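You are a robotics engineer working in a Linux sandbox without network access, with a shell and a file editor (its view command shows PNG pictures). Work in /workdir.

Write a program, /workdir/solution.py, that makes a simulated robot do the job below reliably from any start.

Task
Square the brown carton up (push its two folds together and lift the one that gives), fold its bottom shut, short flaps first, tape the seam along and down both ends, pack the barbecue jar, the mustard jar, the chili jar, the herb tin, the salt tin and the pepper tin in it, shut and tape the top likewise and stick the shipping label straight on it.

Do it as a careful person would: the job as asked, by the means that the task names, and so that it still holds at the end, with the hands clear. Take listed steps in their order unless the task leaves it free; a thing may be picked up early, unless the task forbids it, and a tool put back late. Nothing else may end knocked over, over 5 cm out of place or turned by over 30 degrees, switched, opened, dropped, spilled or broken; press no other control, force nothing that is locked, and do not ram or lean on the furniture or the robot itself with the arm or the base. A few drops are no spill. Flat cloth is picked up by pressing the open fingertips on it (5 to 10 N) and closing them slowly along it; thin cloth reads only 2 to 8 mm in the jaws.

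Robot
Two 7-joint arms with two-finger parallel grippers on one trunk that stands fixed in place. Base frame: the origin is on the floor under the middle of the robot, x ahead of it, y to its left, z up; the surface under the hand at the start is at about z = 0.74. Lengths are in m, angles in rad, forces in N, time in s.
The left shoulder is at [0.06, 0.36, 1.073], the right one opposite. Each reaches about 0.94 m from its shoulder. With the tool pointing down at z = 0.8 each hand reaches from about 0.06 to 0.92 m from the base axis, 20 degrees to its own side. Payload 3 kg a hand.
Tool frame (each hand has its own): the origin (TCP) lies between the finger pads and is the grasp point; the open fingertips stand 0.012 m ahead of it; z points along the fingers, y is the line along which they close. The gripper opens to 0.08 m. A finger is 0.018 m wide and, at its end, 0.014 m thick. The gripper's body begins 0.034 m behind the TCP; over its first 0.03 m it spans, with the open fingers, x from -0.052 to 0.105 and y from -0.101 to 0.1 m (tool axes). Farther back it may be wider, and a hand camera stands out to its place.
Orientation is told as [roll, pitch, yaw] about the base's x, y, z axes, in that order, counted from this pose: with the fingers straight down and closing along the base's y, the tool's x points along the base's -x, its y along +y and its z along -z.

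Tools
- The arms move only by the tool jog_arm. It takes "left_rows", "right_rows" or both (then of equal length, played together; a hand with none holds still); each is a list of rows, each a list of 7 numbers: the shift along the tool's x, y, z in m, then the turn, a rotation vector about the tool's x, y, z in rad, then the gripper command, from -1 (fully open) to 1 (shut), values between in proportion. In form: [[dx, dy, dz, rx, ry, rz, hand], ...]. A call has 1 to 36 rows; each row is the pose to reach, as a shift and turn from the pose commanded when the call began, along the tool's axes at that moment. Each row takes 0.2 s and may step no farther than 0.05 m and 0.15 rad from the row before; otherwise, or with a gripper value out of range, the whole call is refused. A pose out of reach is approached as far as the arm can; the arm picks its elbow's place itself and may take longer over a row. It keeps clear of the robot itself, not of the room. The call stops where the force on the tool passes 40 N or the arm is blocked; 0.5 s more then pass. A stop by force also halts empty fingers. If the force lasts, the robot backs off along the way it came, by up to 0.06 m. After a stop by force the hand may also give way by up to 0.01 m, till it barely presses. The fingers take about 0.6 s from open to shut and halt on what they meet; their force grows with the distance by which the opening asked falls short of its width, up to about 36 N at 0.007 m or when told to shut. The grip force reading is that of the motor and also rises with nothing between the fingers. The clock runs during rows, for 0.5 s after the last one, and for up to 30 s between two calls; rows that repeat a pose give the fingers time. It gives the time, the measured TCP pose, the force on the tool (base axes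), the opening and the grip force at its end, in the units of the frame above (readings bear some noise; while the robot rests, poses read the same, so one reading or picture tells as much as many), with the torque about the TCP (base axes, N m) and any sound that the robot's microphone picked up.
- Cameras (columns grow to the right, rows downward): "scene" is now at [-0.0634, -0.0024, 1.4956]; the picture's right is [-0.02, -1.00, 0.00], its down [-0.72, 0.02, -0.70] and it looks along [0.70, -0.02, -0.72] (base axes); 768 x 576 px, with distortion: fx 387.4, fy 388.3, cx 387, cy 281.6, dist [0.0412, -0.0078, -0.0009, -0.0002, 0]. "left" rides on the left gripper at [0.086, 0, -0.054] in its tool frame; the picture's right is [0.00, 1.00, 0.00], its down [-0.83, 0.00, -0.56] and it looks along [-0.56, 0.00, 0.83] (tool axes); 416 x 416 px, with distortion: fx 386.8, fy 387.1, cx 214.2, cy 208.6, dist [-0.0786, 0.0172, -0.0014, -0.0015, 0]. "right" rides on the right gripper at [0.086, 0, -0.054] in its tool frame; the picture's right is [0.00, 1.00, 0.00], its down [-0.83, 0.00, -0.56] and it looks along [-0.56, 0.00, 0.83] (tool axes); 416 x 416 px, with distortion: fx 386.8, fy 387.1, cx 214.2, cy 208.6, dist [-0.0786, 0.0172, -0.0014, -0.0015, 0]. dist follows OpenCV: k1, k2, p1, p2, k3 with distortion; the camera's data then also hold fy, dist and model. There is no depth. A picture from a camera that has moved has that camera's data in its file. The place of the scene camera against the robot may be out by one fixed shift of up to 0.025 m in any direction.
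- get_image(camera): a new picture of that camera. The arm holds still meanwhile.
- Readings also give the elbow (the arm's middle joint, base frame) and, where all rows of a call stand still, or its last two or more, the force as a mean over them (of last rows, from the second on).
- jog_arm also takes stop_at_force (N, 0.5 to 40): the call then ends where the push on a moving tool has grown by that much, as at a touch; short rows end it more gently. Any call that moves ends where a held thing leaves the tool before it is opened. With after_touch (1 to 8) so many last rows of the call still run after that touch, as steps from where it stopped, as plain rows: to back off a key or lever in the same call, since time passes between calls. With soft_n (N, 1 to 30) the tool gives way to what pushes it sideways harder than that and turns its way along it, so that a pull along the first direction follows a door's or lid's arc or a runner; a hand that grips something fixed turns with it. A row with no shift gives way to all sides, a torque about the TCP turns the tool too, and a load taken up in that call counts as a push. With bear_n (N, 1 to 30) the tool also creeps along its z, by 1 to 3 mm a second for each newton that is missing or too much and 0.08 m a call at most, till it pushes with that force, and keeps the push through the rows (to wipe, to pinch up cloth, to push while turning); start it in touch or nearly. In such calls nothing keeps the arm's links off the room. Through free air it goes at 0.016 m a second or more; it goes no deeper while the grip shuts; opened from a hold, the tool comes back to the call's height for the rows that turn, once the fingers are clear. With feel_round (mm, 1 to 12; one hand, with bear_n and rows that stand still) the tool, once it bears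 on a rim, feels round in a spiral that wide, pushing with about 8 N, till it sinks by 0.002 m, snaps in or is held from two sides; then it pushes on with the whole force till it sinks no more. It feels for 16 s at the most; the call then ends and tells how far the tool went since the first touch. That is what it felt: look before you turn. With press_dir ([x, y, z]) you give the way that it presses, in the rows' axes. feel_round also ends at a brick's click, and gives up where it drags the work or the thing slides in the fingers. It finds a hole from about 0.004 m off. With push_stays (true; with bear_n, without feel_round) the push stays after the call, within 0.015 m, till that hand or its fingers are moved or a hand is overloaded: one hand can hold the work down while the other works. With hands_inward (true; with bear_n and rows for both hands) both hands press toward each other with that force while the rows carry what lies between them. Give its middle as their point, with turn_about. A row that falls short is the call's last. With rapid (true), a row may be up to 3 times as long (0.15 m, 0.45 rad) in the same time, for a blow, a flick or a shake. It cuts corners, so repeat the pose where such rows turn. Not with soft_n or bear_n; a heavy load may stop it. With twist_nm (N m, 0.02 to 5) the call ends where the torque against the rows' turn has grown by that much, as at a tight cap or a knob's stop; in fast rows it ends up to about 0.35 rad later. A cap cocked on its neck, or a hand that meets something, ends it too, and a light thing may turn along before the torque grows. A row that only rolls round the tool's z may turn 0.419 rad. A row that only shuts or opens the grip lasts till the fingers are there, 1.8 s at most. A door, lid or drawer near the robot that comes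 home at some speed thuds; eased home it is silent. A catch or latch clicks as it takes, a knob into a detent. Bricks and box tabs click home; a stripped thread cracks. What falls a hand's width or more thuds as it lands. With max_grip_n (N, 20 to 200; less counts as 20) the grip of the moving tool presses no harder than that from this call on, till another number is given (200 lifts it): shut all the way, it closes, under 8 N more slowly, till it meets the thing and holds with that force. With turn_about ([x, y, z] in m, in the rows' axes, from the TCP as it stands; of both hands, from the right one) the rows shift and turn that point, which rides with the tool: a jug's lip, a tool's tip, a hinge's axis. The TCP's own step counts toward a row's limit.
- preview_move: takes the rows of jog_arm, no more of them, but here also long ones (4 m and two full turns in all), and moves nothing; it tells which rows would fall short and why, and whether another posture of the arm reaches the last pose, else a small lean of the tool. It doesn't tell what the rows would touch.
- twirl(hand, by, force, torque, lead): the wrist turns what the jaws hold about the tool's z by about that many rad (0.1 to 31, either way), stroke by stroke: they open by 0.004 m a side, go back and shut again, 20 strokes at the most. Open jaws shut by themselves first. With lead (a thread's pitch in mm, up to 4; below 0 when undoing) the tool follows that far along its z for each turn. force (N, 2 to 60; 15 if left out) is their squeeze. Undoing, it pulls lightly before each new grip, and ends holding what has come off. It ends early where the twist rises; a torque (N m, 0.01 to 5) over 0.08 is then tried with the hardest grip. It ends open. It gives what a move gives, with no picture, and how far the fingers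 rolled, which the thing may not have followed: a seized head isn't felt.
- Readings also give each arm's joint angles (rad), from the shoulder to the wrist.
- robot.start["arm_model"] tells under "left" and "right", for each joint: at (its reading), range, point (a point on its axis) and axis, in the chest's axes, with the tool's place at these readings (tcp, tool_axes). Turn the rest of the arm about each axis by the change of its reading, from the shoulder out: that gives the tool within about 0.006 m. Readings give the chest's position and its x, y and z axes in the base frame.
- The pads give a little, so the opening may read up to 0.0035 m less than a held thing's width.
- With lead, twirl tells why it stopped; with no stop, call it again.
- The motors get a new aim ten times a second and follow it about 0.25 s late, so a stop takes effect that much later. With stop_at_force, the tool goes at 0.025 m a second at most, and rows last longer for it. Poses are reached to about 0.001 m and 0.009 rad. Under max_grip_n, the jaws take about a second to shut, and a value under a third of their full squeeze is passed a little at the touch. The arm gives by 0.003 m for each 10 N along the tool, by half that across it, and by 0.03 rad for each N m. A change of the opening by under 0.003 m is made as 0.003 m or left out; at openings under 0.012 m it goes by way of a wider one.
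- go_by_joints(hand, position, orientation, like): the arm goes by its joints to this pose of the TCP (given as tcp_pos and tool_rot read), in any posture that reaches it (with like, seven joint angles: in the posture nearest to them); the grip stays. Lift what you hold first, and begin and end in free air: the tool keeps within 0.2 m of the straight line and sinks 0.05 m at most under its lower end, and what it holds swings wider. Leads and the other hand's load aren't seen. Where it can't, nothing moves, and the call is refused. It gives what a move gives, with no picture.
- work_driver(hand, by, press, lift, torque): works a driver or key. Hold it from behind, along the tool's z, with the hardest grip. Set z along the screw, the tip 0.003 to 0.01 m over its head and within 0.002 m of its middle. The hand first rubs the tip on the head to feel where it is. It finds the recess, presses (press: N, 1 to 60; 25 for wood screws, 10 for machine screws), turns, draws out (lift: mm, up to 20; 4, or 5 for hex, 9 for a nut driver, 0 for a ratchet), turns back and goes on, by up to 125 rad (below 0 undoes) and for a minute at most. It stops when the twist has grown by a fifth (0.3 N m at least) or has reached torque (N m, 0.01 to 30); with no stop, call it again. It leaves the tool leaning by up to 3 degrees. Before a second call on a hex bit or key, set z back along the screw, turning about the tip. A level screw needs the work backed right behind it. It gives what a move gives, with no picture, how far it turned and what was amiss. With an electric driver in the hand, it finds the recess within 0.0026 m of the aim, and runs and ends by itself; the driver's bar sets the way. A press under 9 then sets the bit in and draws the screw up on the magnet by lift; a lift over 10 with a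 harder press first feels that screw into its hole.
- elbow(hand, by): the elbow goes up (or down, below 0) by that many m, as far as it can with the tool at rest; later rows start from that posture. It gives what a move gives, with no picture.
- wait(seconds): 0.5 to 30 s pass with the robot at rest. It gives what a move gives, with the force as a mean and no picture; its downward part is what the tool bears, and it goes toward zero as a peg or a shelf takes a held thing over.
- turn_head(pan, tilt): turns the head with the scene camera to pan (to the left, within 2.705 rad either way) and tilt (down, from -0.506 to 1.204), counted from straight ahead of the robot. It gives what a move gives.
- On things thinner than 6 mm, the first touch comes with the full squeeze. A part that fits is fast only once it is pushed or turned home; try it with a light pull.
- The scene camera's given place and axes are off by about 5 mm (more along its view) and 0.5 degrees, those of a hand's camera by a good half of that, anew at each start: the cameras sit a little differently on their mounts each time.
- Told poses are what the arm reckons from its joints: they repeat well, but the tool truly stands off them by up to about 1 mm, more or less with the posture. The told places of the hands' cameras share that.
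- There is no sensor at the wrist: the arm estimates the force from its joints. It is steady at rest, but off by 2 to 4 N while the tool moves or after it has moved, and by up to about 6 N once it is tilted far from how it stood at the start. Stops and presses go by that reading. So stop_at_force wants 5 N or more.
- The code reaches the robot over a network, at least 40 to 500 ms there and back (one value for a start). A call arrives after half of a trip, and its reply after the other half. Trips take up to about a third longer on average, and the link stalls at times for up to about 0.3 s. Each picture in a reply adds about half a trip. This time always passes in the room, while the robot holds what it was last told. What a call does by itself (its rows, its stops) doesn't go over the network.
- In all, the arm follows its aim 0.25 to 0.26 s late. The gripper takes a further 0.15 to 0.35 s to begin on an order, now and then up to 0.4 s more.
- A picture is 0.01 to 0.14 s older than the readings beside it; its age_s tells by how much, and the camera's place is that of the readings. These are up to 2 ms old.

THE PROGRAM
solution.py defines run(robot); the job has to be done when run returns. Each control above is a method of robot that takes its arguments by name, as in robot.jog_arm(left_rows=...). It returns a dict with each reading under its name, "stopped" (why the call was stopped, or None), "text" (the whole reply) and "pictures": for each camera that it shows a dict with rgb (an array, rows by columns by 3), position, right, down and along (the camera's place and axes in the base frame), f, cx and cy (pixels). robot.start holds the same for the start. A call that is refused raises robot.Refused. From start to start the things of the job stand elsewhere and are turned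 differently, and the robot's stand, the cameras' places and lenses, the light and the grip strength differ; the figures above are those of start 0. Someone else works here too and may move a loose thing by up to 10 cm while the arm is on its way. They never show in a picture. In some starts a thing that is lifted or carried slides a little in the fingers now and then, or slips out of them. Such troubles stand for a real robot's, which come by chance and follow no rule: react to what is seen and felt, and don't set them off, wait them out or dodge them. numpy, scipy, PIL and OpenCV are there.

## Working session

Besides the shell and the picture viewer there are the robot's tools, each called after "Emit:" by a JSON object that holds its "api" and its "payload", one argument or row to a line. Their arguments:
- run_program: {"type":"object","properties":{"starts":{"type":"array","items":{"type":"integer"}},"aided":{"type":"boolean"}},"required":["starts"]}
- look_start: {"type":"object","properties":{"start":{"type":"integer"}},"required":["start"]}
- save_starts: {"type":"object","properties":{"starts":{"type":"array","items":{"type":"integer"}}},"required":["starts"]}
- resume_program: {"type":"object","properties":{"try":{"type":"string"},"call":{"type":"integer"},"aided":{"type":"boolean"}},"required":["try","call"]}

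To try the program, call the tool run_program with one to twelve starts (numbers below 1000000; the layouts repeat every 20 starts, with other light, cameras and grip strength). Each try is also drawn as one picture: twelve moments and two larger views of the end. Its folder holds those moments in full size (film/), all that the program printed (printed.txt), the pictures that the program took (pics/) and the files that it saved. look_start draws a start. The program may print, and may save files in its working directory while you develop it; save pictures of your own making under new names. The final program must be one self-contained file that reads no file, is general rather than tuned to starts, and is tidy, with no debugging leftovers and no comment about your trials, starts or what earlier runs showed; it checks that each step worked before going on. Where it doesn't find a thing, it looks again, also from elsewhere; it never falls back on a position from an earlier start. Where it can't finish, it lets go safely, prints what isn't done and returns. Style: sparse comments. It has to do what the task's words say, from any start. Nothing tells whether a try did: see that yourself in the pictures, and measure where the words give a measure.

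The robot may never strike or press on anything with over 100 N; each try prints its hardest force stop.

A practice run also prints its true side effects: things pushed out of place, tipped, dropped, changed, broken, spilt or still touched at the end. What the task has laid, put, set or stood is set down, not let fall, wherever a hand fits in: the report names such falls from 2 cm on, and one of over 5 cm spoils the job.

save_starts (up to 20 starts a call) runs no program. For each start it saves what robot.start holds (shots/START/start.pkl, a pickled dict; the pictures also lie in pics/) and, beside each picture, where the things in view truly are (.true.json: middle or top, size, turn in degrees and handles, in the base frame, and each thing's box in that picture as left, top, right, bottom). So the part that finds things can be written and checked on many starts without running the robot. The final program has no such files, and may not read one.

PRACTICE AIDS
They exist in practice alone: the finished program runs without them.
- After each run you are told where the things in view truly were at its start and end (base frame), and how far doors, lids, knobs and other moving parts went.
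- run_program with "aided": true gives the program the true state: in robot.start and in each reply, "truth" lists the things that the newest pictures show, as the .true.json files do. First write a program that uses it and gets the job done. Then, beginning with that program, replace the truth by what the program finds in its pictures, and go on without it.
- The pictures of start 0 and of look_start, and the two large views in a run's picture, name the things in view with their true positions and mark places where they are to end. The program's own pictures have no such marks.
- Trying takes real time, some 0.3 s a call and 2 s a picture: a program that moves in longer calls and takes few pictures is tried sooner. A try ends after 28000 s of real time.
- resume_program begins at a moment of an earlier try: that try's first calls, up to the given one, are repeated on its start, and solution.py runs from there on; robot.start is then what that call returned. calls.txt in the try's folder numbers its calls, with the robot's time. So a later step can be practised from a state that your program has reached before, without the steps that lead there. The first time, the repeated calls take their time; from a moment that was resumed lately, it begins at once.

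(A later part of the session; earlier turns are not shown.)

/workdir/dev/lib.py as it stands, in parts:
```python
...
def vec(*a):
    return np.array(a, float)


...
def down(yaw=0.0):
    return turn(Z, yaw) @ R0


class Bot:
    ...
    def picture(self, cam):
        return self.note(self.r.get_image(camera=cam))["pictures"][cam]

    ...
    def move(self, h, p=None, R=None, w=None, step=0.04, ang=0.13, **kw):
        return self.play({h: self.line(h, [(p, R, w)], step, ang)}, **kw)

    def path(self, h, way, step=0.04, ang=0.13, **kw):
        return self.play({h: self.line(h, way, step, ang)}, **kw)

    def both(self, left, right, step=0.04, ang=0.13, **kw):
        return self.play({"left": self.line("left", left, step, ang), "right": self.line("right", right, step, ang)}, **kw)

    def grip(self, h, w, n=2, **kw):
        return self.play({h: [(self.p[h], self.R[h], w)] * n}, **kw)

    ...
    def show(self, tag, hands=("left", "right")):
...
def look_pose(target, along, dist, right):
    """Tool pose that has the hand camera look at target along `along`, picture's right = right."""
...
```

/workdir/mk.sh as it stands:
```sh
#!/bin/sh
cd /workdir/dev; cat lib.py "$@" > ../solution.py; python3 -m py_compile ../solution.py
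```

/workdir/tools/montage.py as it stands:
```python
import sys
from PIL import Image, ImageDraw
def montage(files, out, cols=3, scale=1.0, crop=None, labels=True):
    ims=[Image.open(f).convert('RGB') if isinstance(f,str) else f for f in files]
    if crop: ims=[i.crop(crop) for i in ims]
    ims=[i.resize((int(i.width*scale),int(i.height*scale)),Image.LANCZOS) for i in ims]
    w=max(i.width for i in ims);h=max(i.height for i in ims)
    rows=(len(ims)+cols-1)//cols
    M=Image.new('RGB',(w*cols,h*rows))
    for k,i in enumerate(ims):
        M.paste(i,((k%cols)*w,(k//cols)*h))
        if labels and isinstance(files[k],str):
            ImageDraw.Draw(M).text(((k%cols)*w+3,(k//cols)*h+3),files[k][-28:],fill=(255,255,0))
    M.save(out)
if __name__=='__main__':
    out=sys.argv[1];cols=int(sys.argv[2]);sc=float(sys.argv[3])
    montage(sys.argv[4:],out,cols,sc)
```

Emit:
{"api": "run_program", "payload": {
  "starts": [0],
  "aided": true
}}

```text
start 0: the program ran to its end; ended at 24 s after 21 calls; force stops 0; side effects: none; picture: runs/003_start0/film.png
truly, at the start (base frame, m): brown carton middle [0.512, 0.084, 0.742], turned -61.0 degrees; barbecue jar middle [0.465, 0.264, 0.777], turned 22.0 degrees; brown carton inside top [0.473, 0.062, 0.828], turned -61.0 degrees; mustard jar middle [0.435, 0.365, 0.777], turned 168.0 degrees; chili jar middle [0.551, 0.35, 0.777], turned -133.0 degrees; herb tin middle [0.716, 0.383, 0.769], turned 56.0 degrees; salt tin middle [0.562, 0.464, 0.769], turned 70.0 degrees; pepper tin middle [0.732, 0.114, 0.769], turned 121.0 degrees; shipping label middle [0.65, -0.486, 0.815], turned -91.0 degrees; brown carton back bottom flap middle [0.511, -0.11, 0.752], turned to 0.0 degrees (shut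 90.0, open 0.0); brown carton left wall middle [0.496, 0.115, 0.749], turned to 2.0 degrees (shut 90.0, open 0.0); brown carton back wall middle [0.594, -0.065, 0.752], turned to 178.0 degrees (shut 90.0, open 0.0); brown carton left top flap middle [0.575, 0.158, 0.749], turned to 0.0 degrees (shut 90.0, open 0.0); brown carton left bottom flap middle [0.417, 0.072, 0.749], turned to 0.0 degrees (shut 90.0, open 0.0); red tape gun middle [0.575, -0.31, 0.769], turned 0.0 degrees; brown carton back top flap middle [0.676, -0.021, 0.752], turned to 0.0 degrees (shut 90.0, open 0.0)
truly, at the end (base frame, m): brown carton middle [0.512, 0.084, 0.742], turned -61.0 degrees; barbecue jar middle [0.465, 0.264, 0.777], turned 22.0 degrees; brown carton inside top [0.473, 0.062, 0.828], turned -61.0 degrees; mustard jar middle [0.435, 0.365, 0.777], turned 168.0 degrees; chili jar middle [0.551, 0.35, 0.777], turned -133.0 degrees; herb tin middle [0.716, 0.383, 0.769], turned 56.0 degrees; salt tin middle [0.562, 0.464, 0.769], turned 70.0 degrees; pepper tin middle [0.732, 0.114, 0.769], turned 121.0 degrees; shipping label middle [0.65, -0.486, 0.815], turned -91.0 degrees; label feeder middle [0.676, -0.487, 0.777], turned -91.0 degrees; red tape gun middle [0.575, -0.31, 0.769], turned 0.0 degrees; brown carton left wall middle [0.496, 0.115, 0.749], turned to 2.0 degrees (shut 90.0, open 0.0); brown carton left top flap middle [0.575, 0.158, 0.749], turned to 0.0 degrees (shut 90.0, open 0.0); brown carton left bottom flap middle [0.417, 0.072, 0.749], turned to 0.0 degrees (shut 90.0, open 0.0); brown carton front top flap middle [0.595, 0.129, 0.742], turned to 0.0 degrees (shut 90.0, open 0.0); brown carton front bottom flap middle [0.43, 0.039, 0.742], turned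 to 0.0 degrees (shut 90.0, open 0.0)
truly, parts that move: brown carton back bottom flap turns from 90 (shut) to 0 (open) degrees: 0 at the start, 0 to 0 on the way, 0 at the end; brown carton left wall turns from 90 (shut) to 0 (open) degrees: 2 at the start, 2 to 2 on the way, 2 at the end; brown carton back wall turns from 90 (shut) to 0 (open) degrees: 178 at the start, 178 to 178 on the way, 178 at the end; brown carton left top flap turns from 90 (shut) to 0 (open) degrees: 0 at the start, 0 to 0 on the way, 0 at the end; brown carton left bottom flap turns from 90 (shut) to 0 (open) degrees: 0 at the start, 0 to 0 on the way, 0 at the end; brown carton back top flap turns from 90 (shut) to 0 (open) degrees: 0 at the start, 0 to 0 on the way, 0 at the end; brown carton front top flap turns from 90 (shut) to 0 (open) degrees: 0 at the start, 0 to 0 on the way, 0 at the end; brown carton front bottom flap turns from 90 (shut) to 0 (open) degrees: 0 at the start, 0 to 0 on the way, 0 at the end
.7545 0.1598 1.0227] err [-0.1 -0.2 -0.5] rerr [-0.002  0.003  0.002] F [-1.7  0.5 -1.5] T [-0.06, -0.26, -0.03] w 0.08 gf 0.0 q [0.641, 1.059, 0.148, 0.677, -0.515, 1.052, 0.862]
   > right joints allow a turn about the tool's z of: [1.222, -4.538]
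== leaf t=13.1 stopped: None
   right p [ 0.7543 -0.0199  1.024 ] err [-0.3  0.1  0.8] rerr [ 0.002 -0.003  0.004] F [-2.   1.5 -0.6] T [-0.11, -0.28, -0.08] w 0.08 gf 0.0 q [0.361, 0.55, 0.141, 1.562, -0.511, 0.627, 0.817]
   > right joints allow a turn about the tool's z of: [1.92, -4.712]
== leaf t=14.6 stopped: None
   right p [ 0.7546 -0.0192  0.9234] err [-0.   0.8  0.2] rerr [-0.     0.     0.003] F [-3.   1.  -0.1] T [-0.07, -0.37, -0.11] w 0.08 gf 0.0 q [0.408, 0.691, 0.065, 1.587, -0.593, 0.466, 0.927]
   > right joints allow a turn about the tool's z of: [1.92, -4.712]
== leaf t=16.6 stopped: None
   right p [0.7552 0.1588 0.9236] err [ 0.6 -1.2  0.4] rerr [-0.003  0.003  0.   ] F [-2.1  0.6 -1.3] T [-0.06, -0.25, 0.01] w 0.08 gf 0.1 q [0.651, 1.126, 0.082, 0.801, -0.51, 0.871, 0.934]
   > right joints allow a turn about the tool's z of: [1.222, -4.712]
== gun t=20.2 stopped: None
   right p [ 0.6153 -0.3103  1.0267] err [-0.4 -0.3 -0.3] rerr [-0.002 -0.003  0.003] F [1.2 1.2 0.4] T [-0.11, 0.12, 0.01] w 0.08 gf 0.0 q [-0.12, 0.471, 0.243, 1.506, -0.04, 1.77, 0.131]
   > right joints allow a turn about the tool's z of: [2.094, -4.538]
== gun t=22.2 stopped: None
   right p [ 0.7011 -0.3106  0.8776] err [ 0.4 -0.6  0.6] rerr [-0.002 -0.001  0.003] F [ 0.4 -0.2  0.8] T [-0.02, 0.0, 0.06] w 0.08 gf 0.0 q [-0.051, 0.958, 0.195, 1.072, -0.101, 1.721, 0.124]
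   > right joints allow a turn about the tool's z of: [2.094, -4.014]
== label t=24.1 stopped: None
   right p [ 0.6913 -0.4861  0.9674] err [ 0.6 -0.1  0.4] rerr [ 0.002 -0.003  0.003] F [ 1.8  0.3 -0.1] T [-0.17, 0.19, 0.01] w 0.08 gf 0.1 q [-0.227, 0.859, 0.112, 1.004, -0.164, 1.873, -0.134]
   > right joints allow a turn about the tool's z of: [2.443, -3.665]
dict_keys(['brown carton', 'barbecue jar', 'brown carton inside', 'mustard jar', 'chili jar', 'herb tin', 'salt tin', 'pepper tin', 'shipping label', 'brown carton back bottom flap', 'brown carton left wall', 'brown carton back wall', 'brown carton left top flap', 'brown carton left bottom flap', 'red tape gun', 'brown carton back top flap', 'brown carton front top flap', 'brown carton front bottom flap', 'leaflet', 'label feeder', 'brown carton right bottom flap', 'brown carton right wall'])
```

```bash
cd /workdir; ls runs/003_start0 runs/003_start0/pics; head -60 runs/003_start0/printed.txt; cat runs/003_start0/calls.txt | cut -c1-200
```

```text
runs/003_start0:
calls.txt
film
film.png
pics
printed.txt
solution.py

runs/003_start0/pics:
000_left.json
000_left.png
000_right.json
000_right.png
000_scene.json
000_scene.png
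002_scene.json
002_scene.png
004_scene.json
004_scene.png
007_right.json
007_right.png
010_right.json
010_right.png
012_right.json
012_right.png
015_right.json
015_right.png
017_right.json
017_right.png
020_right.json
020_right.png
022_right.json
022_right.png
024_right.json
024_right.png
dict_keys(['stopped', 'text', 'clock', 'left_tcp_pos', 'left_tool_rot', 'left_contact_force', 'left_torque', 'left_grip_width', 'left_finger_force', 'left_joint angles', 'left_elbow', 'right_tcp_pos', 'right_tool_rot', 'right_contact_force', 'right_torque', 'right_grip_width', 'right_finger_force', 'right_joint angles', 'right_elbow', 'chest position', 'chest axes', 'head pan, tilt', 'truth', 'pictures', 'arm_model']) ['Refused', '__class__', '__delattr__', '__dict__', '__dir__', '__doc__', '__eq__', '__firstlineno__', '__format__', '__ge__', '__getattr__', '__getattribute__', '__getstate__', '__gt__', '__hash__', '__init__', '__init_subclass__', '__le__', '__lt__', '__module__', '__ne__', '__new__', '__reduce__', '__reduce_ex__', '__repr__', '__setattr__', '__sizeof__', '__static_attributes__', '__str__', '__subclasshook__', '__weakref__', '_answer', '_n', 'start']
clock: 2.0
left_tcp_pos: [0.3956, 0.3507, 1.0183]
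left_tool_rot: [-0.002, 0.002, 0.0]
left_contact_force: [0.0, 0.6, -0.2]
left_torque: [-0.18, 0.03, -0.07]
left_grip_width: 0.08
left_finger_force: 0.1
left_joint angles: [-0.045, -0.613, 0.073, 2.794, 0.052, 0.96, -0.014]
left_elbow: [-0.0541, 0.3488, 1.3791]
right_tcp_pos: [0.4501, -0.3505, 1.1495]
right_tool_rot: [0.003, -0.002, 0.0]
right_contact_force: [0.8, 1.5, -0.3]
right_torque: [-0.05, 0.17, 0.06]
right_grip_width: 0.08
right_finger_force: 0.1
right_joint angles: [0.208, -0.541, -0.154, 2.395, -0.079, 1.283, 0.096]
right_elbow: [-0.0289, -0.3909, 1.386]
right joints allow a turn about the tool's z of: [3.142, -4.712]
chest position: [0.0001, 0.0001, 1.073]
chest axes: [[1.0, -0.0001, -0.0001], [0.0001, 1.0, -0.0002], [0.0001, 0.0002, 1.0]]
head pan, tilt: [-0.023, 0.798] dict_keys(['stopped', 'text', 'clock', 'left_tcp_pos', 'left_tool_rot', 'left_contact_force', 'left_torque', 'left_grip_width', 'left_finger_force', 'left_joint angles', 'left_elbow', 'right_tcp_pos', 'right_tool_rot', 'right_contact_force', 'right_torque', 'right_grip_width', 'right_finger_force', 'right_joint angles', 'right_elbow', "right joints allow a turn about the tool's z of", 'chest position', 'chest axes', 'head pan, tilt', 'truth', 'pictures']) dict_keys([])
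clock: 4.0
left_tcp_pos: [0.3955, 0.3505, 1.0185]
left_tool_rot: [0.0, 0.0, 0.0]
left_contact_force: [-0.2, 0.4, -0.2]
left_torque: [-0.15, 0.05, -0.07]
left_grip_width: 0.08
left_finger_force: 0.1
left_joint angles: [-0.045, -0.613, 0.075, 2.794, 0.052, 0.96, -0.014]
left_elbow: [-0.0541, 0.3488, 1.3791]
right_tcp_pos: [0.4502, -0.3502, 1.1495]
right_tool_rot: [0.0, 0.0, 0.0]
right_contact_force: [0.4, 2.0, -0.4]
right_torque: [-0.16, 0.13, 0.03]
right_grip_width: 0.08
right_finger_force: 0.1
right_joint angles: [0.206, -0.539, -0.152, 2.393, -0.08, 1.285, 0.099]
right_elbow: [-0.028, -0.3912, 1.3859]
chest position: [-0.0, -0.0001, 1.073]
chest axes: [[1.0, 0.0, 0.0], [0.0, 1.0, 0.0], [0.0, 0.0, 1.0]]
head pan, tilt: [-0.099, 0.002]
== leaf t=9.0 stopped: None
   left p [0.3953 0.3504 1.0187] err [-0.2 -0.2  0.2] rerr [0. 0. 0.] F [ 0.2  1.1 -0.9] T [-0.26, 0.14, 0.05] w 0.08 gf 0.0 q [-0.045, -0.613, 0.075, 2.794, 0.052, 0.958, -0.014]
   right p [0.6515 0.0602 1.0304] err [-0.5  0.2  0.6] rerr [-0.004  0.006 -0.004] F [-2.2  0.6 -1.3] T [0.0, -0.31, -0.18] w 0.08 gf 0.1 q [0.506, 0.424, 0.171, 1.707, -0.552, 0.71, 1.021]
   > right joints allow a turn about the tool's z of: [1.92, -4.887]
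== leaf t=11.1 stopped: None
   right p [0.7545 0.1598 1.0227] err [-0.1 -0.2 -0.5] rerr [-0.002  0.003  0.002] F [-1.7  0.5 -1.5] T [-0.06, -0.26, -0.03] w 0.08 gf 0.0 q [0.641, 1.059, 0.148, 0.677, -0.515, 1.052, 0.862]
   > right joints allow a turn about the tool's z of: [1.222, -4.538]
== leaf t=13.1 stopped: None
   right p [ 0.7543 -0.0199  1.024 ] err [-0.3  0.1  0.8] rerr [ 0.002 -0.003  0.004] F [-2.   1.5 -0.6] T [-0.11, -0.28, -0.08] w 0.08 gf 0.0 q [0.361, 0.55, 0.141, 1.562, -0.511, 0.627, 0.817]
   > right joints allow a turn about the tool's z of: [1.92, -4.712]
== leaf t=14.6 stopped: None
   right p [ 0.7546 -0.0192  0.9234] err [-0.   0.8  0.2] rerr [-0.     0.     0.003] F [-3.   1.  -0.1] T [-0.07, -0.37, -0.11] w 0.08 gf 0.0 q [0.408, 0.691, 0.065, 1.587, -0.593, 0.466, 0.927]
   > right joints allow a turn about the tool's z of: [1.92, -4.712]
== leaf t=16.6 stopped: None
   right p [0.7552 0.1588 0.9236] err [ 0.6 -1.2  0.4] rerr [-0.003  0.003  0.   ] F [-2.1  0.6 -1.3] T [-0.06, -0.25, 0.01] w 0.08 gf 0.1 q [0.651, 1.126, 0.082, 0.801, -0.51, 0.871, 0.934]
   > right joints allow a turn about the tool's z of: [1.222, -4.712]
== gun t=20.2 stopped: None
   right p [ 0.6153 -0.3103  1.0267] err [-0.4 -0.3 -0.3] rerr [-0.002 -0.003  0.003] F [1.2 1.2 0.4] T [-0.11, 0.12, 0.01] w 0.08 gf 0.0 q [-0.12, 0.471, 0.243, 1.506, -0.04, 1.77, 0.131]
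1 2.0 s jog_arm
2 2.2 s get_image
3 4.0 s turn_head
4 4.2 s get_image
5 6.0 s turn_head
6 9.0 s jog_arm
7 9.2 s get_image
8 11.1 s jog_arm
9 11.3 s get_image
10 13.1 s jog_arm
11 13.3 s get_image
12 14.6 s jog_arm
13 14.8 s get_image
14 16.6 s jog_arm
15 16.7 s get_image
16 20.2 s jog_arm
17 20.4 s get_image
18 22.2 s jog_arm
19 22.3 s get_image
20 24.1 s jog_arm
21 24.2 s get_image
```

```bash
cd /workdir; python3 - <<'E'
import sys; sys.path.insert(0,'tools')
from montage import montage
from PIL import Image
d='runs/003_start0/pics/'
montage([Image.open(d+f'{i:03d}_right.png').rotate(180) for i in (7,10,12,17,15)]+[Image.open(d+'004_scene.png').crop((150,100,566,516))],'v/a.png',3,1.5)
montage([Image.open(d+f'{i:03d}_right.png').rotate(180) for i in (20,22,24)]+[Image.open(d+'002_scene.png').crop((200,80,616,496))],'v/b.png',2,1.9)
E
```

```text
(no output)
```

View /workdir/v/a.png

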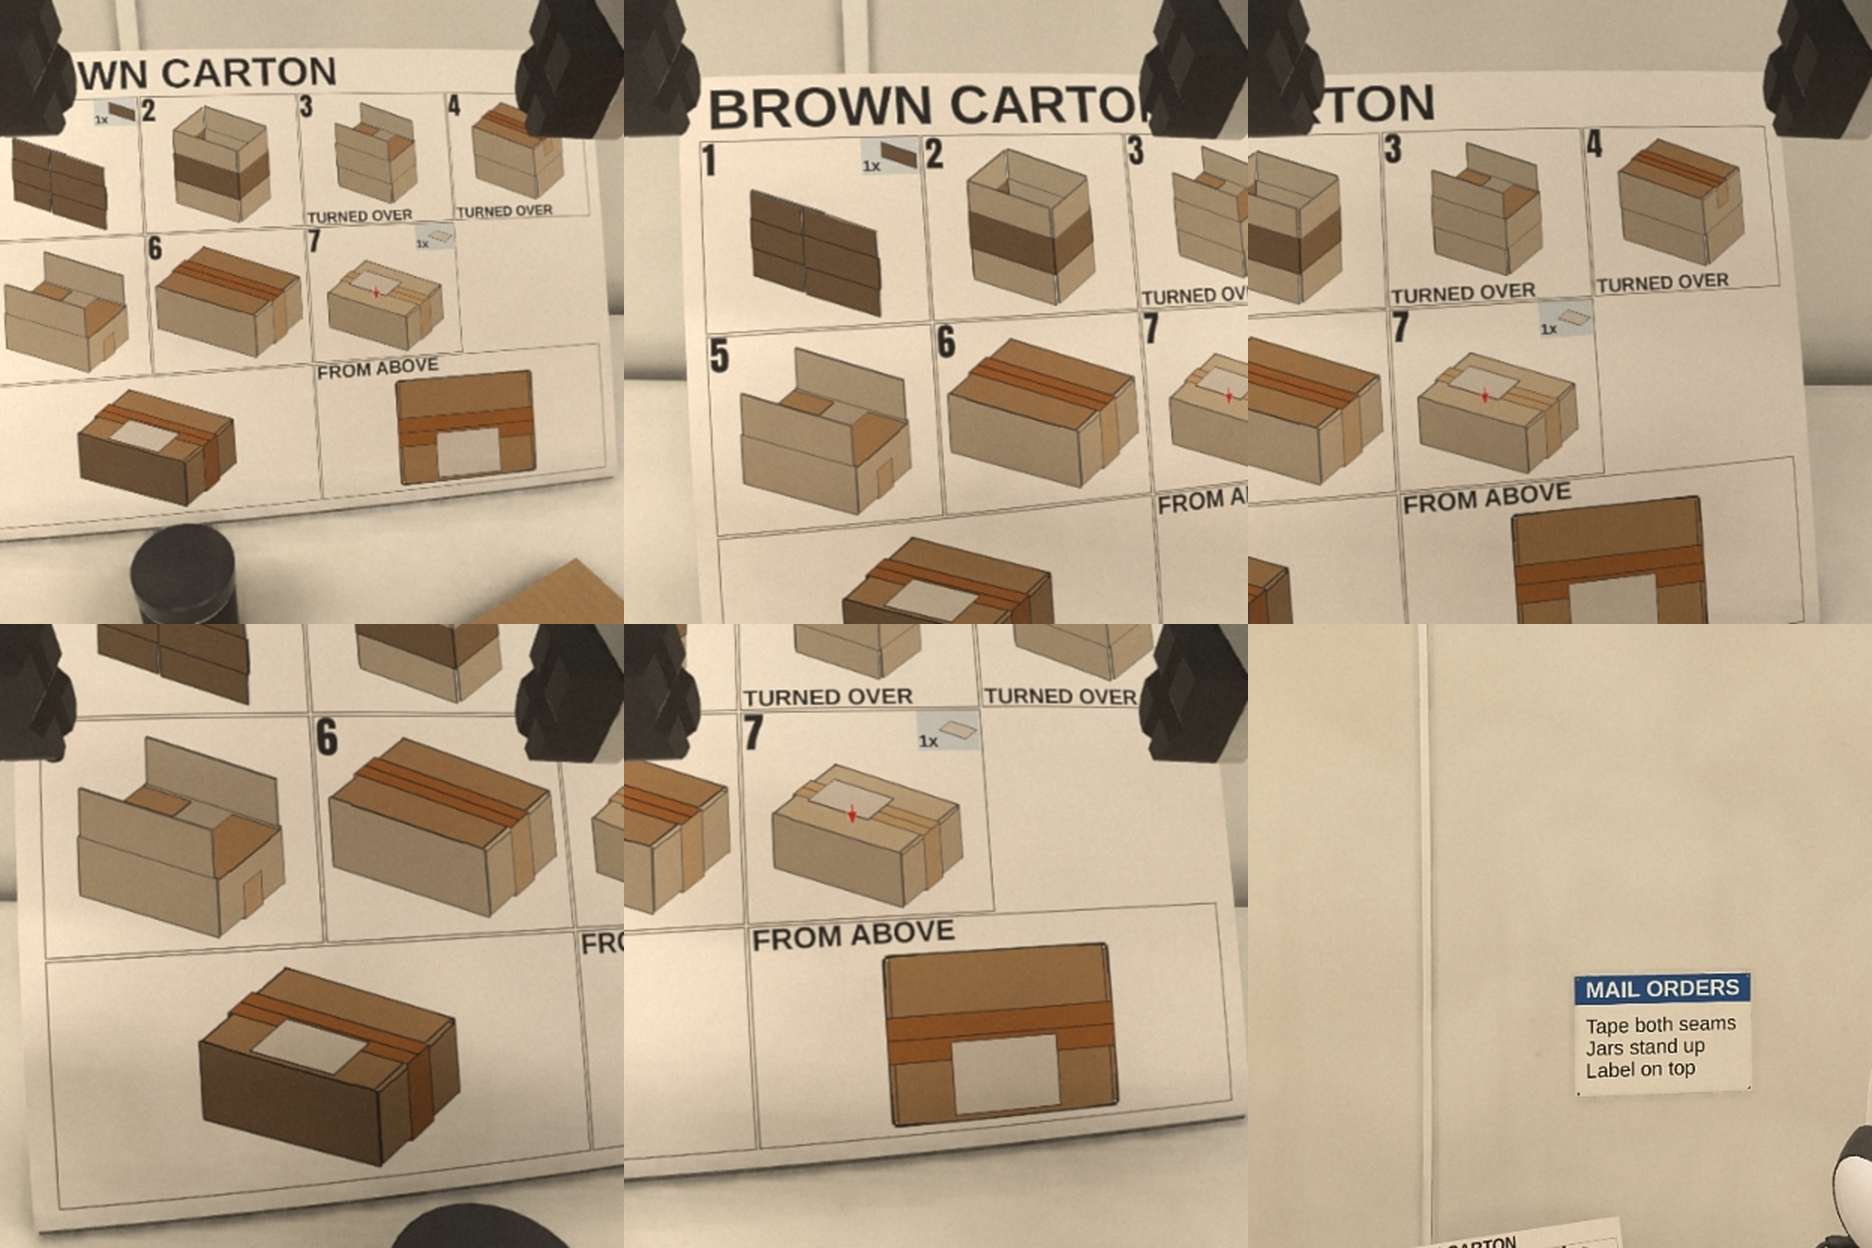

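View /workdir/v/b.png

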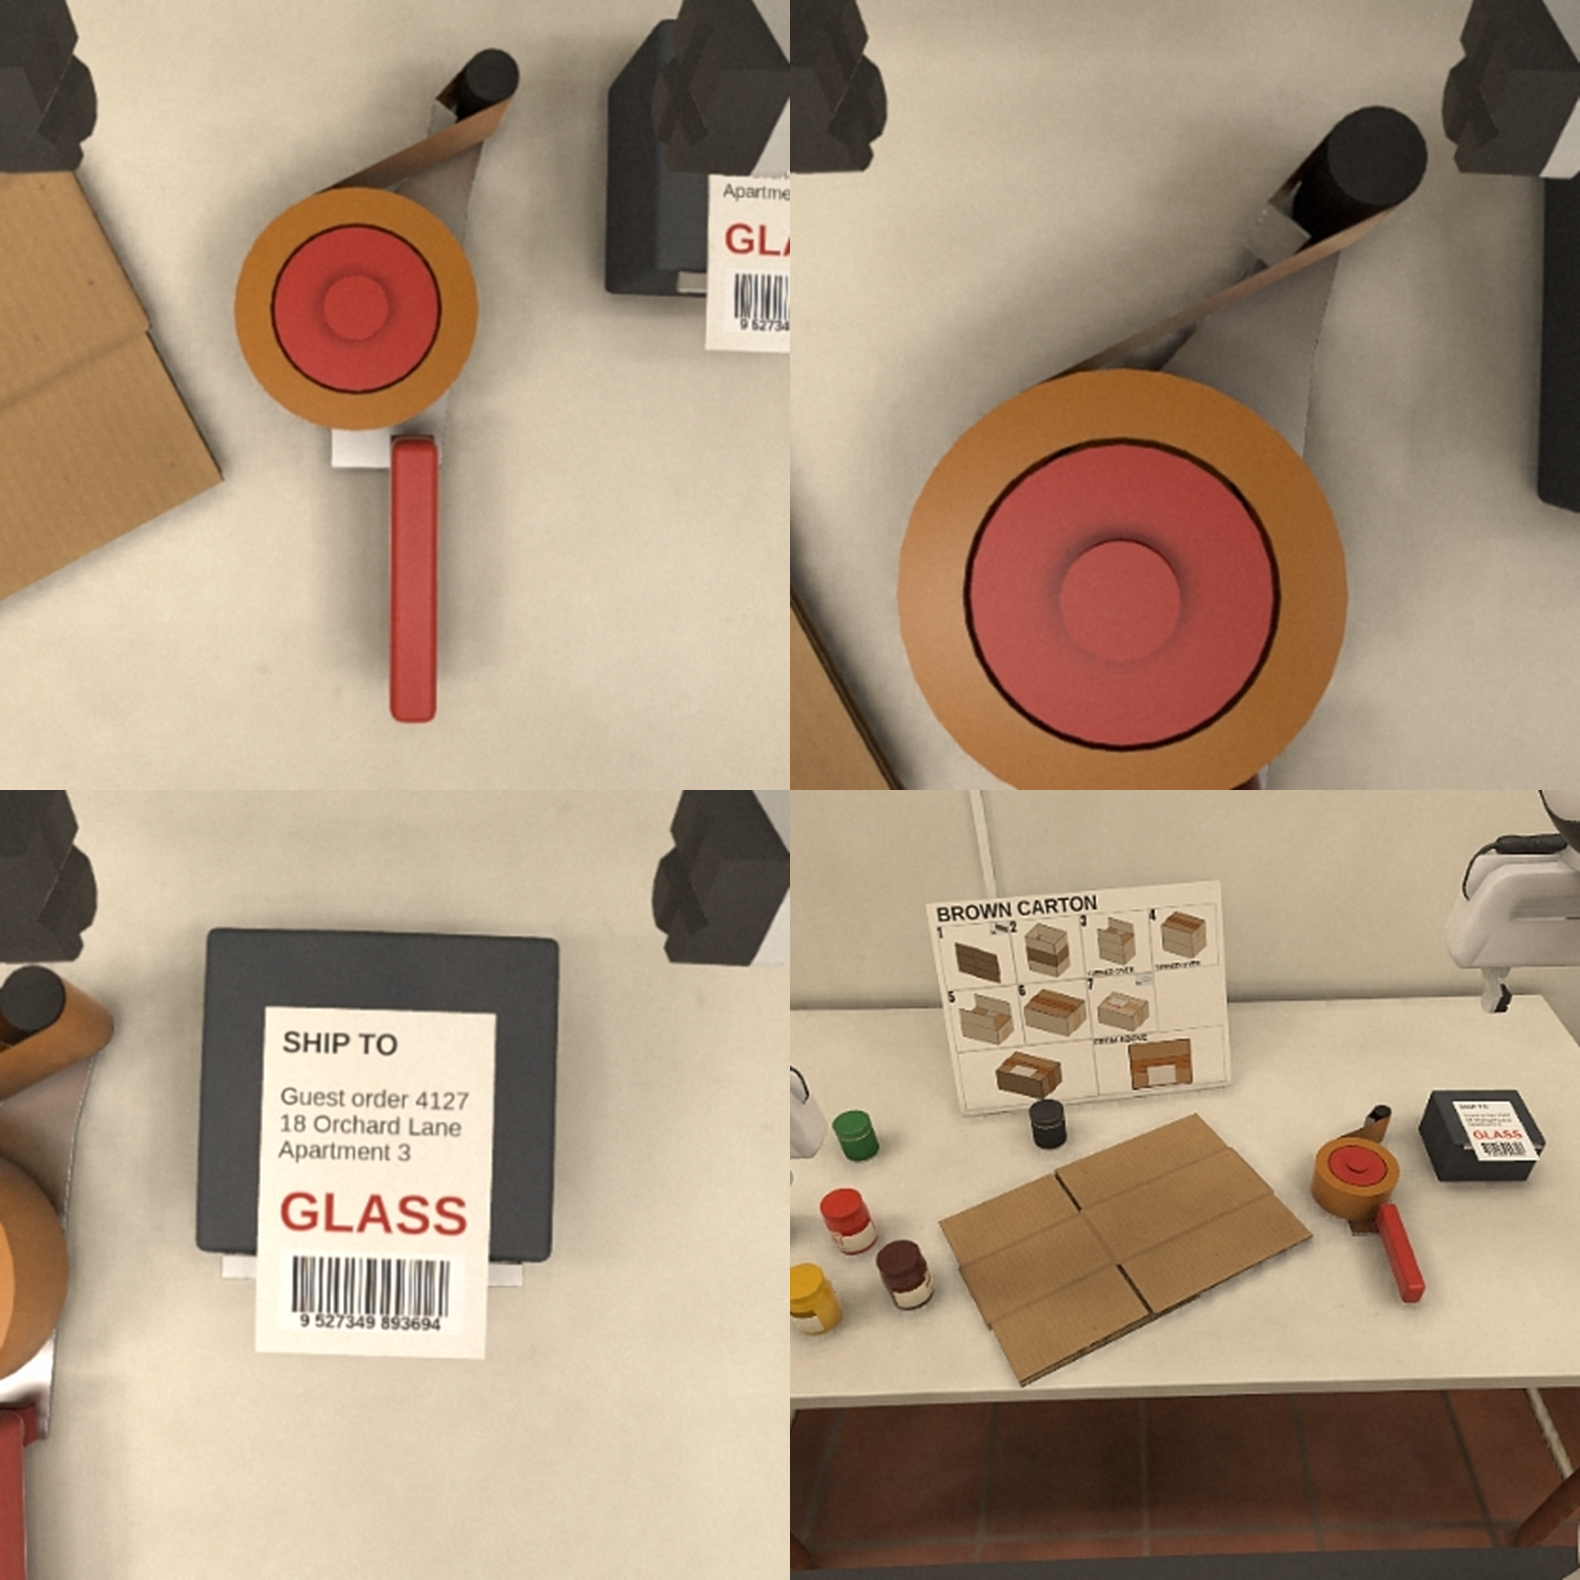

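View /workdir/runs/003_start0/film.png

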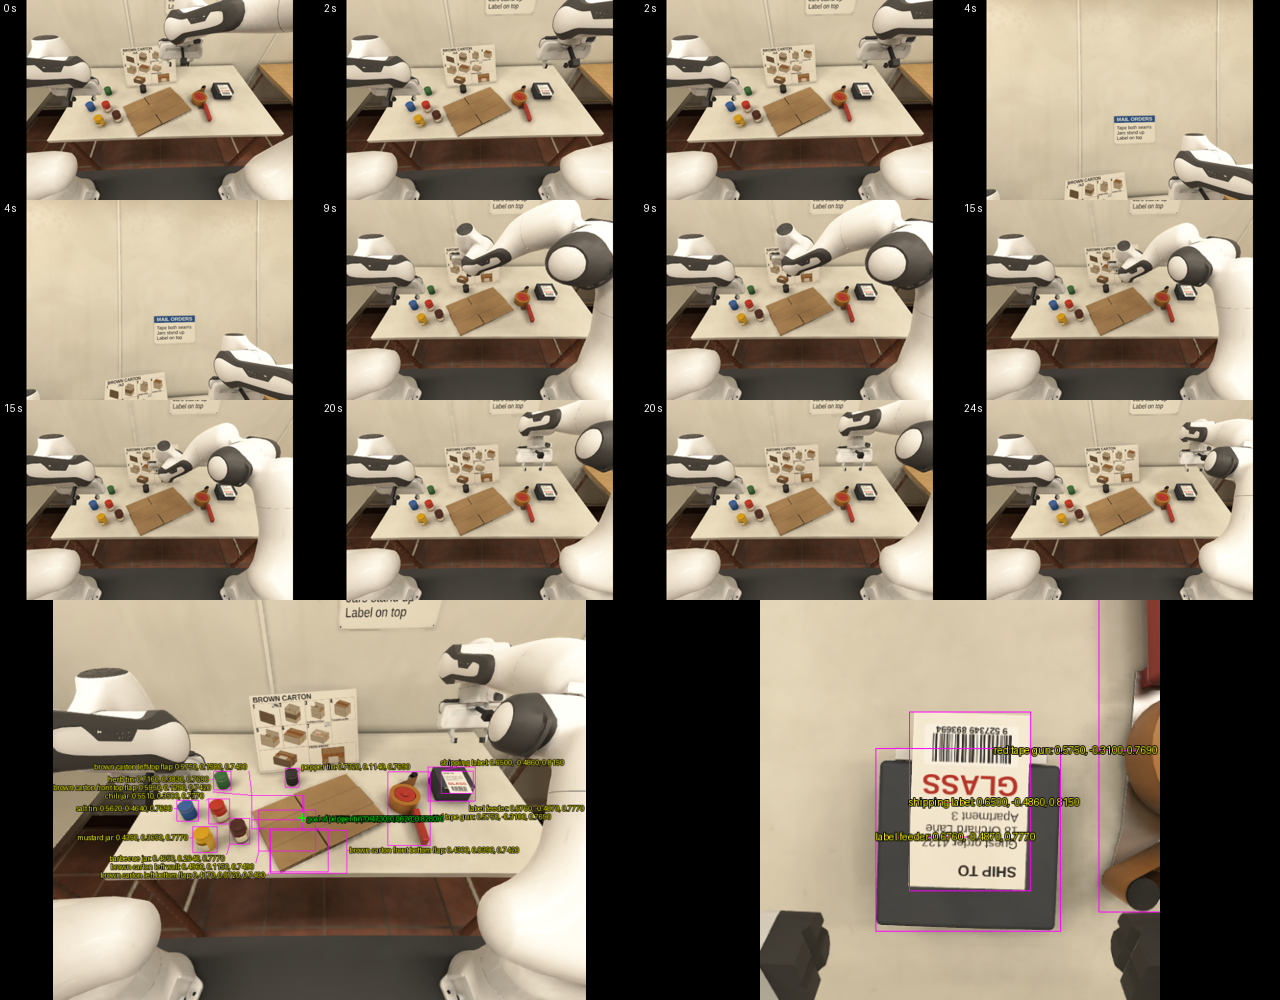

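```bash
cd /workdir; ls -la runs/003_start0/film; python3 - <<'E'
import json,pickle,numpy as np
for i in range(20):
    th={}
    for c in ['scene','left','right']:
        for t in json.load(open(f'/workdir/shots/{i}/pics/000_{c}.true.json'))['things']: th[t['name']]=t
    d=pickle.load(open(f'shots/{i}/start.pkl','rb'))
    print(i,[(n[13:],th[n]['centre'],th[n]['now']) for n in th if n[13:] in('back wall','back bottom flap','left wall')], d['left_tcp_pos'],d['right_tcp_pos'],d['pictures']['scene']['position'],d['pictures']['scene']['f'],d['chest position'], th.get('leaflet',{}).get('centre'))
print(th['leaflet'])
E
```

```text
total 2460
drwxr-xr-x 2 agent agent   4096 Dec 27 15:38 .
drwxr-xr-x 4 agent agent   4096 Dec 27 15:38 ..
-rw-r--r-- 1 agent agent 224494 Jan  1  1970 00_0s.png
-rw-r--r-- 1 agent agent 221013 Jan  1  1970 01_2s.png
-rw-r--r-- 1 agent agent 221013 Jan  1  1970 02_2s.png
-rw-r--r-- 1 agent agent 151652 Jan  1  1970 03_4s.png
-rw-r--r-- 1 agent agent 151652 Jan  1  1970 04_4s.png
-rw-r--r-- 1 agent agent 218666 Jan  1  1970 05_9s.png
-rw-r--r-- 1 agent agent 218666 Jan  1  1970 06_9s.png
-rw-r--r-- 1 agent agent 210641 Jan  1  1970 07_15s.png
-rw-r--r-- 1 agent agent 210641 Jan  1  1970 08_15s.png
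-rw-r--r-- 1 agent agent 220785 Jan  1  1970 09_20s.png
-rw-r--r-- 1 agent agent 220785 Jan  1  1970 10_20s.png
-rw-r--r-- 1 agent agent 218650 Jan  1  1970 11_24s.png
0 [('back bottom flap', [0.511, -0.11, 0.752], 0.0), ('left wall', [0.496, 0.115, 0.749], 2.0), ('back wall', [0.594, -0.065, 0.752], 178.0)] [0.3955, 0.3506, 1.0185] [0.5288, -0.1137, 1.1159] [-0.0634 -0.0024  1.4956] 387.4 [-0.0, -0.0001, 1.073] None
1 [('back bottom flap', [0.493, -0.14, 0.752], 0.0), ('back wall', [0.586, -0.131, 0.752], 178.0), ('left wall', [0.566, 0.073, 0.749], 2.0)] [0.5344, 0.4037, 1.0213] [0.4795, -0.0728, 1.0254] [-0.0701 -0.0119  1.4874] 310.6 [-0.0002, -0.0, 1.0729] None
2 [('back bottom flap', [0.441, -0.035, 0.752], 0.0), ('back wall', [0.535, -0.035, 0.752], 178.0), ('left wall', [0.535, 0.17, 0.749], 2.0)] [0.4342, 0.4613, 1.0859] [0.485, -0.0061, 1.0931] [-0.065   0.0095  1.4938] 286.8 [-0.0001, 0.0001, 1.0729] None
3 [('back bottom flap', [0.491, -0.035, 0.752], 0.0), ('back wall', [0.585, -0.035, 0.752], 178.0), ('left wall', [0.585, 0.17, 0.749], 2.0)] [0.4321, 0.5142, 1.0122] [0.5336, 0.0221, 1.0866] [-0.0667  0.005   1.4911] 288.0 [-0.0002, 0.0, 1.0729] None
4 [('back wall', [0.585, -0.135, 0.752], 178.0), ('back bottom flap', [0.491, -0.135, 0.752], 0.0), ('left wall', [0.585, 0.07, 0.749], 2.0)] [0.504, 0.2546, 1.0819] [0.5834, -0.1294, 1.072] [-0.0653 -0.0044  1.4929] 327.6 [-0.0, -0.0001, 1.073] None
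5 [('back wall', [0.485, -0.185, 0.752], 178.0), ('left wall', [0.485, 0.02, 0.749], 2.0), ('back bottom flap', [0.391, -0.185, 0.752], 0.0)] [0.5658, 0.3937, 1.0751] [0.5545, -0.1117, 1.0326] [-0.0676 -0.0096  1.4902] 285.3 [0.0002, 0.0, 1.073] None
6 [('back bottom flap', [0.559, -0.155, 0.752], 0.0), ('back wall', [0.652, -0.168, 0.752], 178.0), ('left wall', [0.682, 0.034, 0.749], 2.0)] [0.6039, 0.341, 1.0979] [0.4795, -0.0734, 1.0456] [-0.0652 -0.0104  1.4936] 306.6 [-0.0001, 0.0001, 1.073] None
7 [('back bottom flap', [0.541, -0.135, 0.752], 0.0), ('back wall', [0.635, -0.135, 0.752], 178.0), ('left wall', [0.635, 0.07, 0.749], 2.0)] [0.5858, 0.3126, 1.1132] [0.4066, -0.0557, 1.0689] [-6.4200e-02 -9.0000e-04  1.4942e+00] 389.2 [-0.0001, 0.0001, 1.0729] None
8 [('back wall', [0.488, -0.189, 0.752], 178.0), ('back bottom flap', [0.396, -0.207, 0.752], 0.0), ('left wall', [0.449, 0.012, 0.749], 2.0)] [0.5521, 0.3171, 1.0214] [0.5649, -0.1699, 1.042] [-0.0739 -0.0152  1.4835] 361.9 [-0.0, 0.0001, 1.0729] [0.863, -0.087, 0.873]
9 [('left wall', [0.467, -0.042, 0.749], 2.0), ('back wall', [0.424, -0.242, 0.752], 178.0)] [0.6174, 0.2515, 1.0719] [0.5871, -0.1538, 1.1034] [-0.0786 -0.024   1.4804] 310.4 [0.0001, 0.0001, 1.073] [0.826, -0.122, 0.873]
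10 [('back bottom flap', [0.491, -0.085, 0.752], 0.0), ('back wall', [0.585, -0.085, 0.752], 178.0), ('left wall', [0.585, 0.12, 0.749], 2.0)] [0.4321, 0.336, 1.0655] [0.408, -0.0444, 1.092] [-6.570e-02  1.100e-03  1.492e+00] 334.8 [-0.0, -0.0001, 1.073] None
11 [('back wall', [0.461, -0.202, 0.752], 178.0), ('back bottom flap', [0.37, -0.225, 0.752], 0.0), ('left wall', [0.409, -0.003, 0.749], 2.0)] [0.5299, 0.3661, 1.1092] [0.5144, -0.1669, 1.114] [-0.0915 -0.014   1.467 ] 321.6 [-0.0002, 0.0, 1.0729] [0.781, -0.097, 0.873]
12 [('back wall', [0.5, -0.198, 0.752], 178.0), ('left wall', [0.474, 0.006, 0.749], 2.0), ('back bottom flap', [0.407, -0.21, 0.752], 0.0)] [0.43, 0.2892, 1.0558] [0.6365, -0.2528, 1.1015] [-0.0697 -0.0103  1.4876] 292.9 [0.0, -0.0001, 1.0729] None
13 [('back wall', [0.535, -0.135, 0.752], 178.0), ('back bottom flap', [0.441, -0.135, 0.752], 0.0), ('left wall', [0.535, 0.07, 0.749], 2.0)] [0.5111, 0.3054, 1.0222] [0.5402, -0.1343, 1.0183] [-0.0696 -0.009   1.4876] 321.8 [0.0, 0.0, 1.0729] None
14 [('back wall', [0.585, -0.185, 0.752], 178.0), ('back bottom flap', [0.491, -0.185, 0.752], 0.0), ('left wall', [0.585, 0.02, 0.749], 2.0)] [0.5747, 0.3167, 1.0285] [0.5658, -0.2015, 1.0905] [-0.0829 -0.0067  1.4732] 363.1 [0.0, 0.0, 1.0728] None
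15 [('back wall', [0.467, -0.056, 0.752], 178.0), ('left wall', [0.447, 0.148, 0.749], 2.0), ('back bottom flap', [0.374, -0.066, 0.752], 0.0)] [0.4381, 0.4368, 1.0793] [0.5747, 0.0141, 1.103] [-0.0685  0.005   1.4885] 359.8 [0.0001, -0.0, 1.0729] [0.836, 0.047, 0.873]
16 [('back bottom flap', [0.491, -0.185, 0.752], 0.0), ('back wall', [0.585, -0.185, 0.752], 178.0), ('left wall', [0.585, 0.02, 0.749], 2.0)] [0.6191, 0.3192, 1.1036] [0.5133, -0.1563, 1.1154] [-0.0651 -0.0082  1.4935] 287.3 [0.0002, -0.0, 1.073] None
17 [('back bottom flap', [0.357, -0.082, 0.752], 0.0), ('back wall', [0.45, -0.094, 0.752], 178.0), ('left wall', [0.478, 0.109, 0.749], 2.0)] [0.4486, 0.4217, 1.0753] [0.4084, -0.0391, 1.0765] [-0.0762 -0.0129  1.4806] 293.6 [0.0, 0.0001, 1.073] None
18 [('back wall', [0.485, -0.035, 0.752], 178.0), ('back bottom flap', [0.391, -0.035, 0.752], 0.0), ('left wall', [0.485, 0.17, 0.749], 2.0)] [0.3865, 0.4723, 1.0504] [0.4843, 0.0206, 1.0987] [-0.0696  0.0091  1.4877] 356.5 [-0.0002, -0.0, 1.073] None
19 [('back wall', [0.524, -0.112, 0.752], 178.0), ('back bottom flap', [0.434, -0.139, 0.752], 0.0)] [0.4791, 0.4319, 1.0377] [0.6669, -0.1608, 1.0096] [-0.0666  0.0041  1.491 ] 295.1 [-0.0001, -0.0, 1.073] [0.924, 0.057, 0.873]
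{'name': 'leaflet', 'centre': [0.924, 0.057, 0.873], 'size': [0.42, 0.193, 0.265], 'yaw': -82.0, 'tilt': 0, 'foot_top_z': [0.74, 1.005], 'box': [208, 227, 434, 428]}
```

```bash
cd /workdir; cat > dev/e2.py <<'E'
def run(robot):
    b = Bot(robot)
    b.both([(vec(0.45, 0.35, 1.1), None, None)], [(vec(0.5, -0.12, 1.0), None, 0.08)])
    p, R = look_pose(vec(0.5, -0.12, 1.08), -Y, 0.36, X)
    b.move("left", p, R); b.show("side")
    b.picture("left")
    b.move("right", None, down(np.pi / 2)); b.show("front")
    b.picture("left")
    p, R = look_pose(vec(0.5, -0.12, 1.02), -Y, 0.2, X)
    b.move("left", p, R); b.show("side")
    b.picture("left")
    b.grip("right", 0.0); b.show("shut")
    b.picture("left")
    b.move("right", None, down(0)); b.show("front")
    b.picture("left")
    b.move("left", vec(0.45, 0.35, 1.1), down(0))
    b.grip("right", 0.08)
    g = b.truth.get("red tape gun"); print(g)
    c = vec(0.585, -0.261, 0.769); tip = c + vec(0.135, 0.0, 0)
    for tgt, al, d, right in ((c, vec(0, 0, -1), 0.36, Y), (tip, vec(0, 0, -1), 0.17, Y), (tip, vec(0, -1, -0.8), 0.17, X), (c, vec(0, -1, -0.6), 0.36, X), (tip, vec(0, 1, -1.0), 0.19, -X), (c, vec(0, 1, -0.8), 0.36, -X), (tip, vec(-1, 0, -1.5), 0.19, Y)):
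        p, R = look_pose(tgt, al, d, right)
        b.path("right", [(vec(b.p["right"][0], b.p["right"][1], 1.0),), (vec(p[0], p[1], 1.0), R), (p,)]); b.show("gun", ["right"])
        b.picture("right")
    print(b.truth.get("red tape gun"))
E
./mk.sh e2.py
```

```text
(no output)
```

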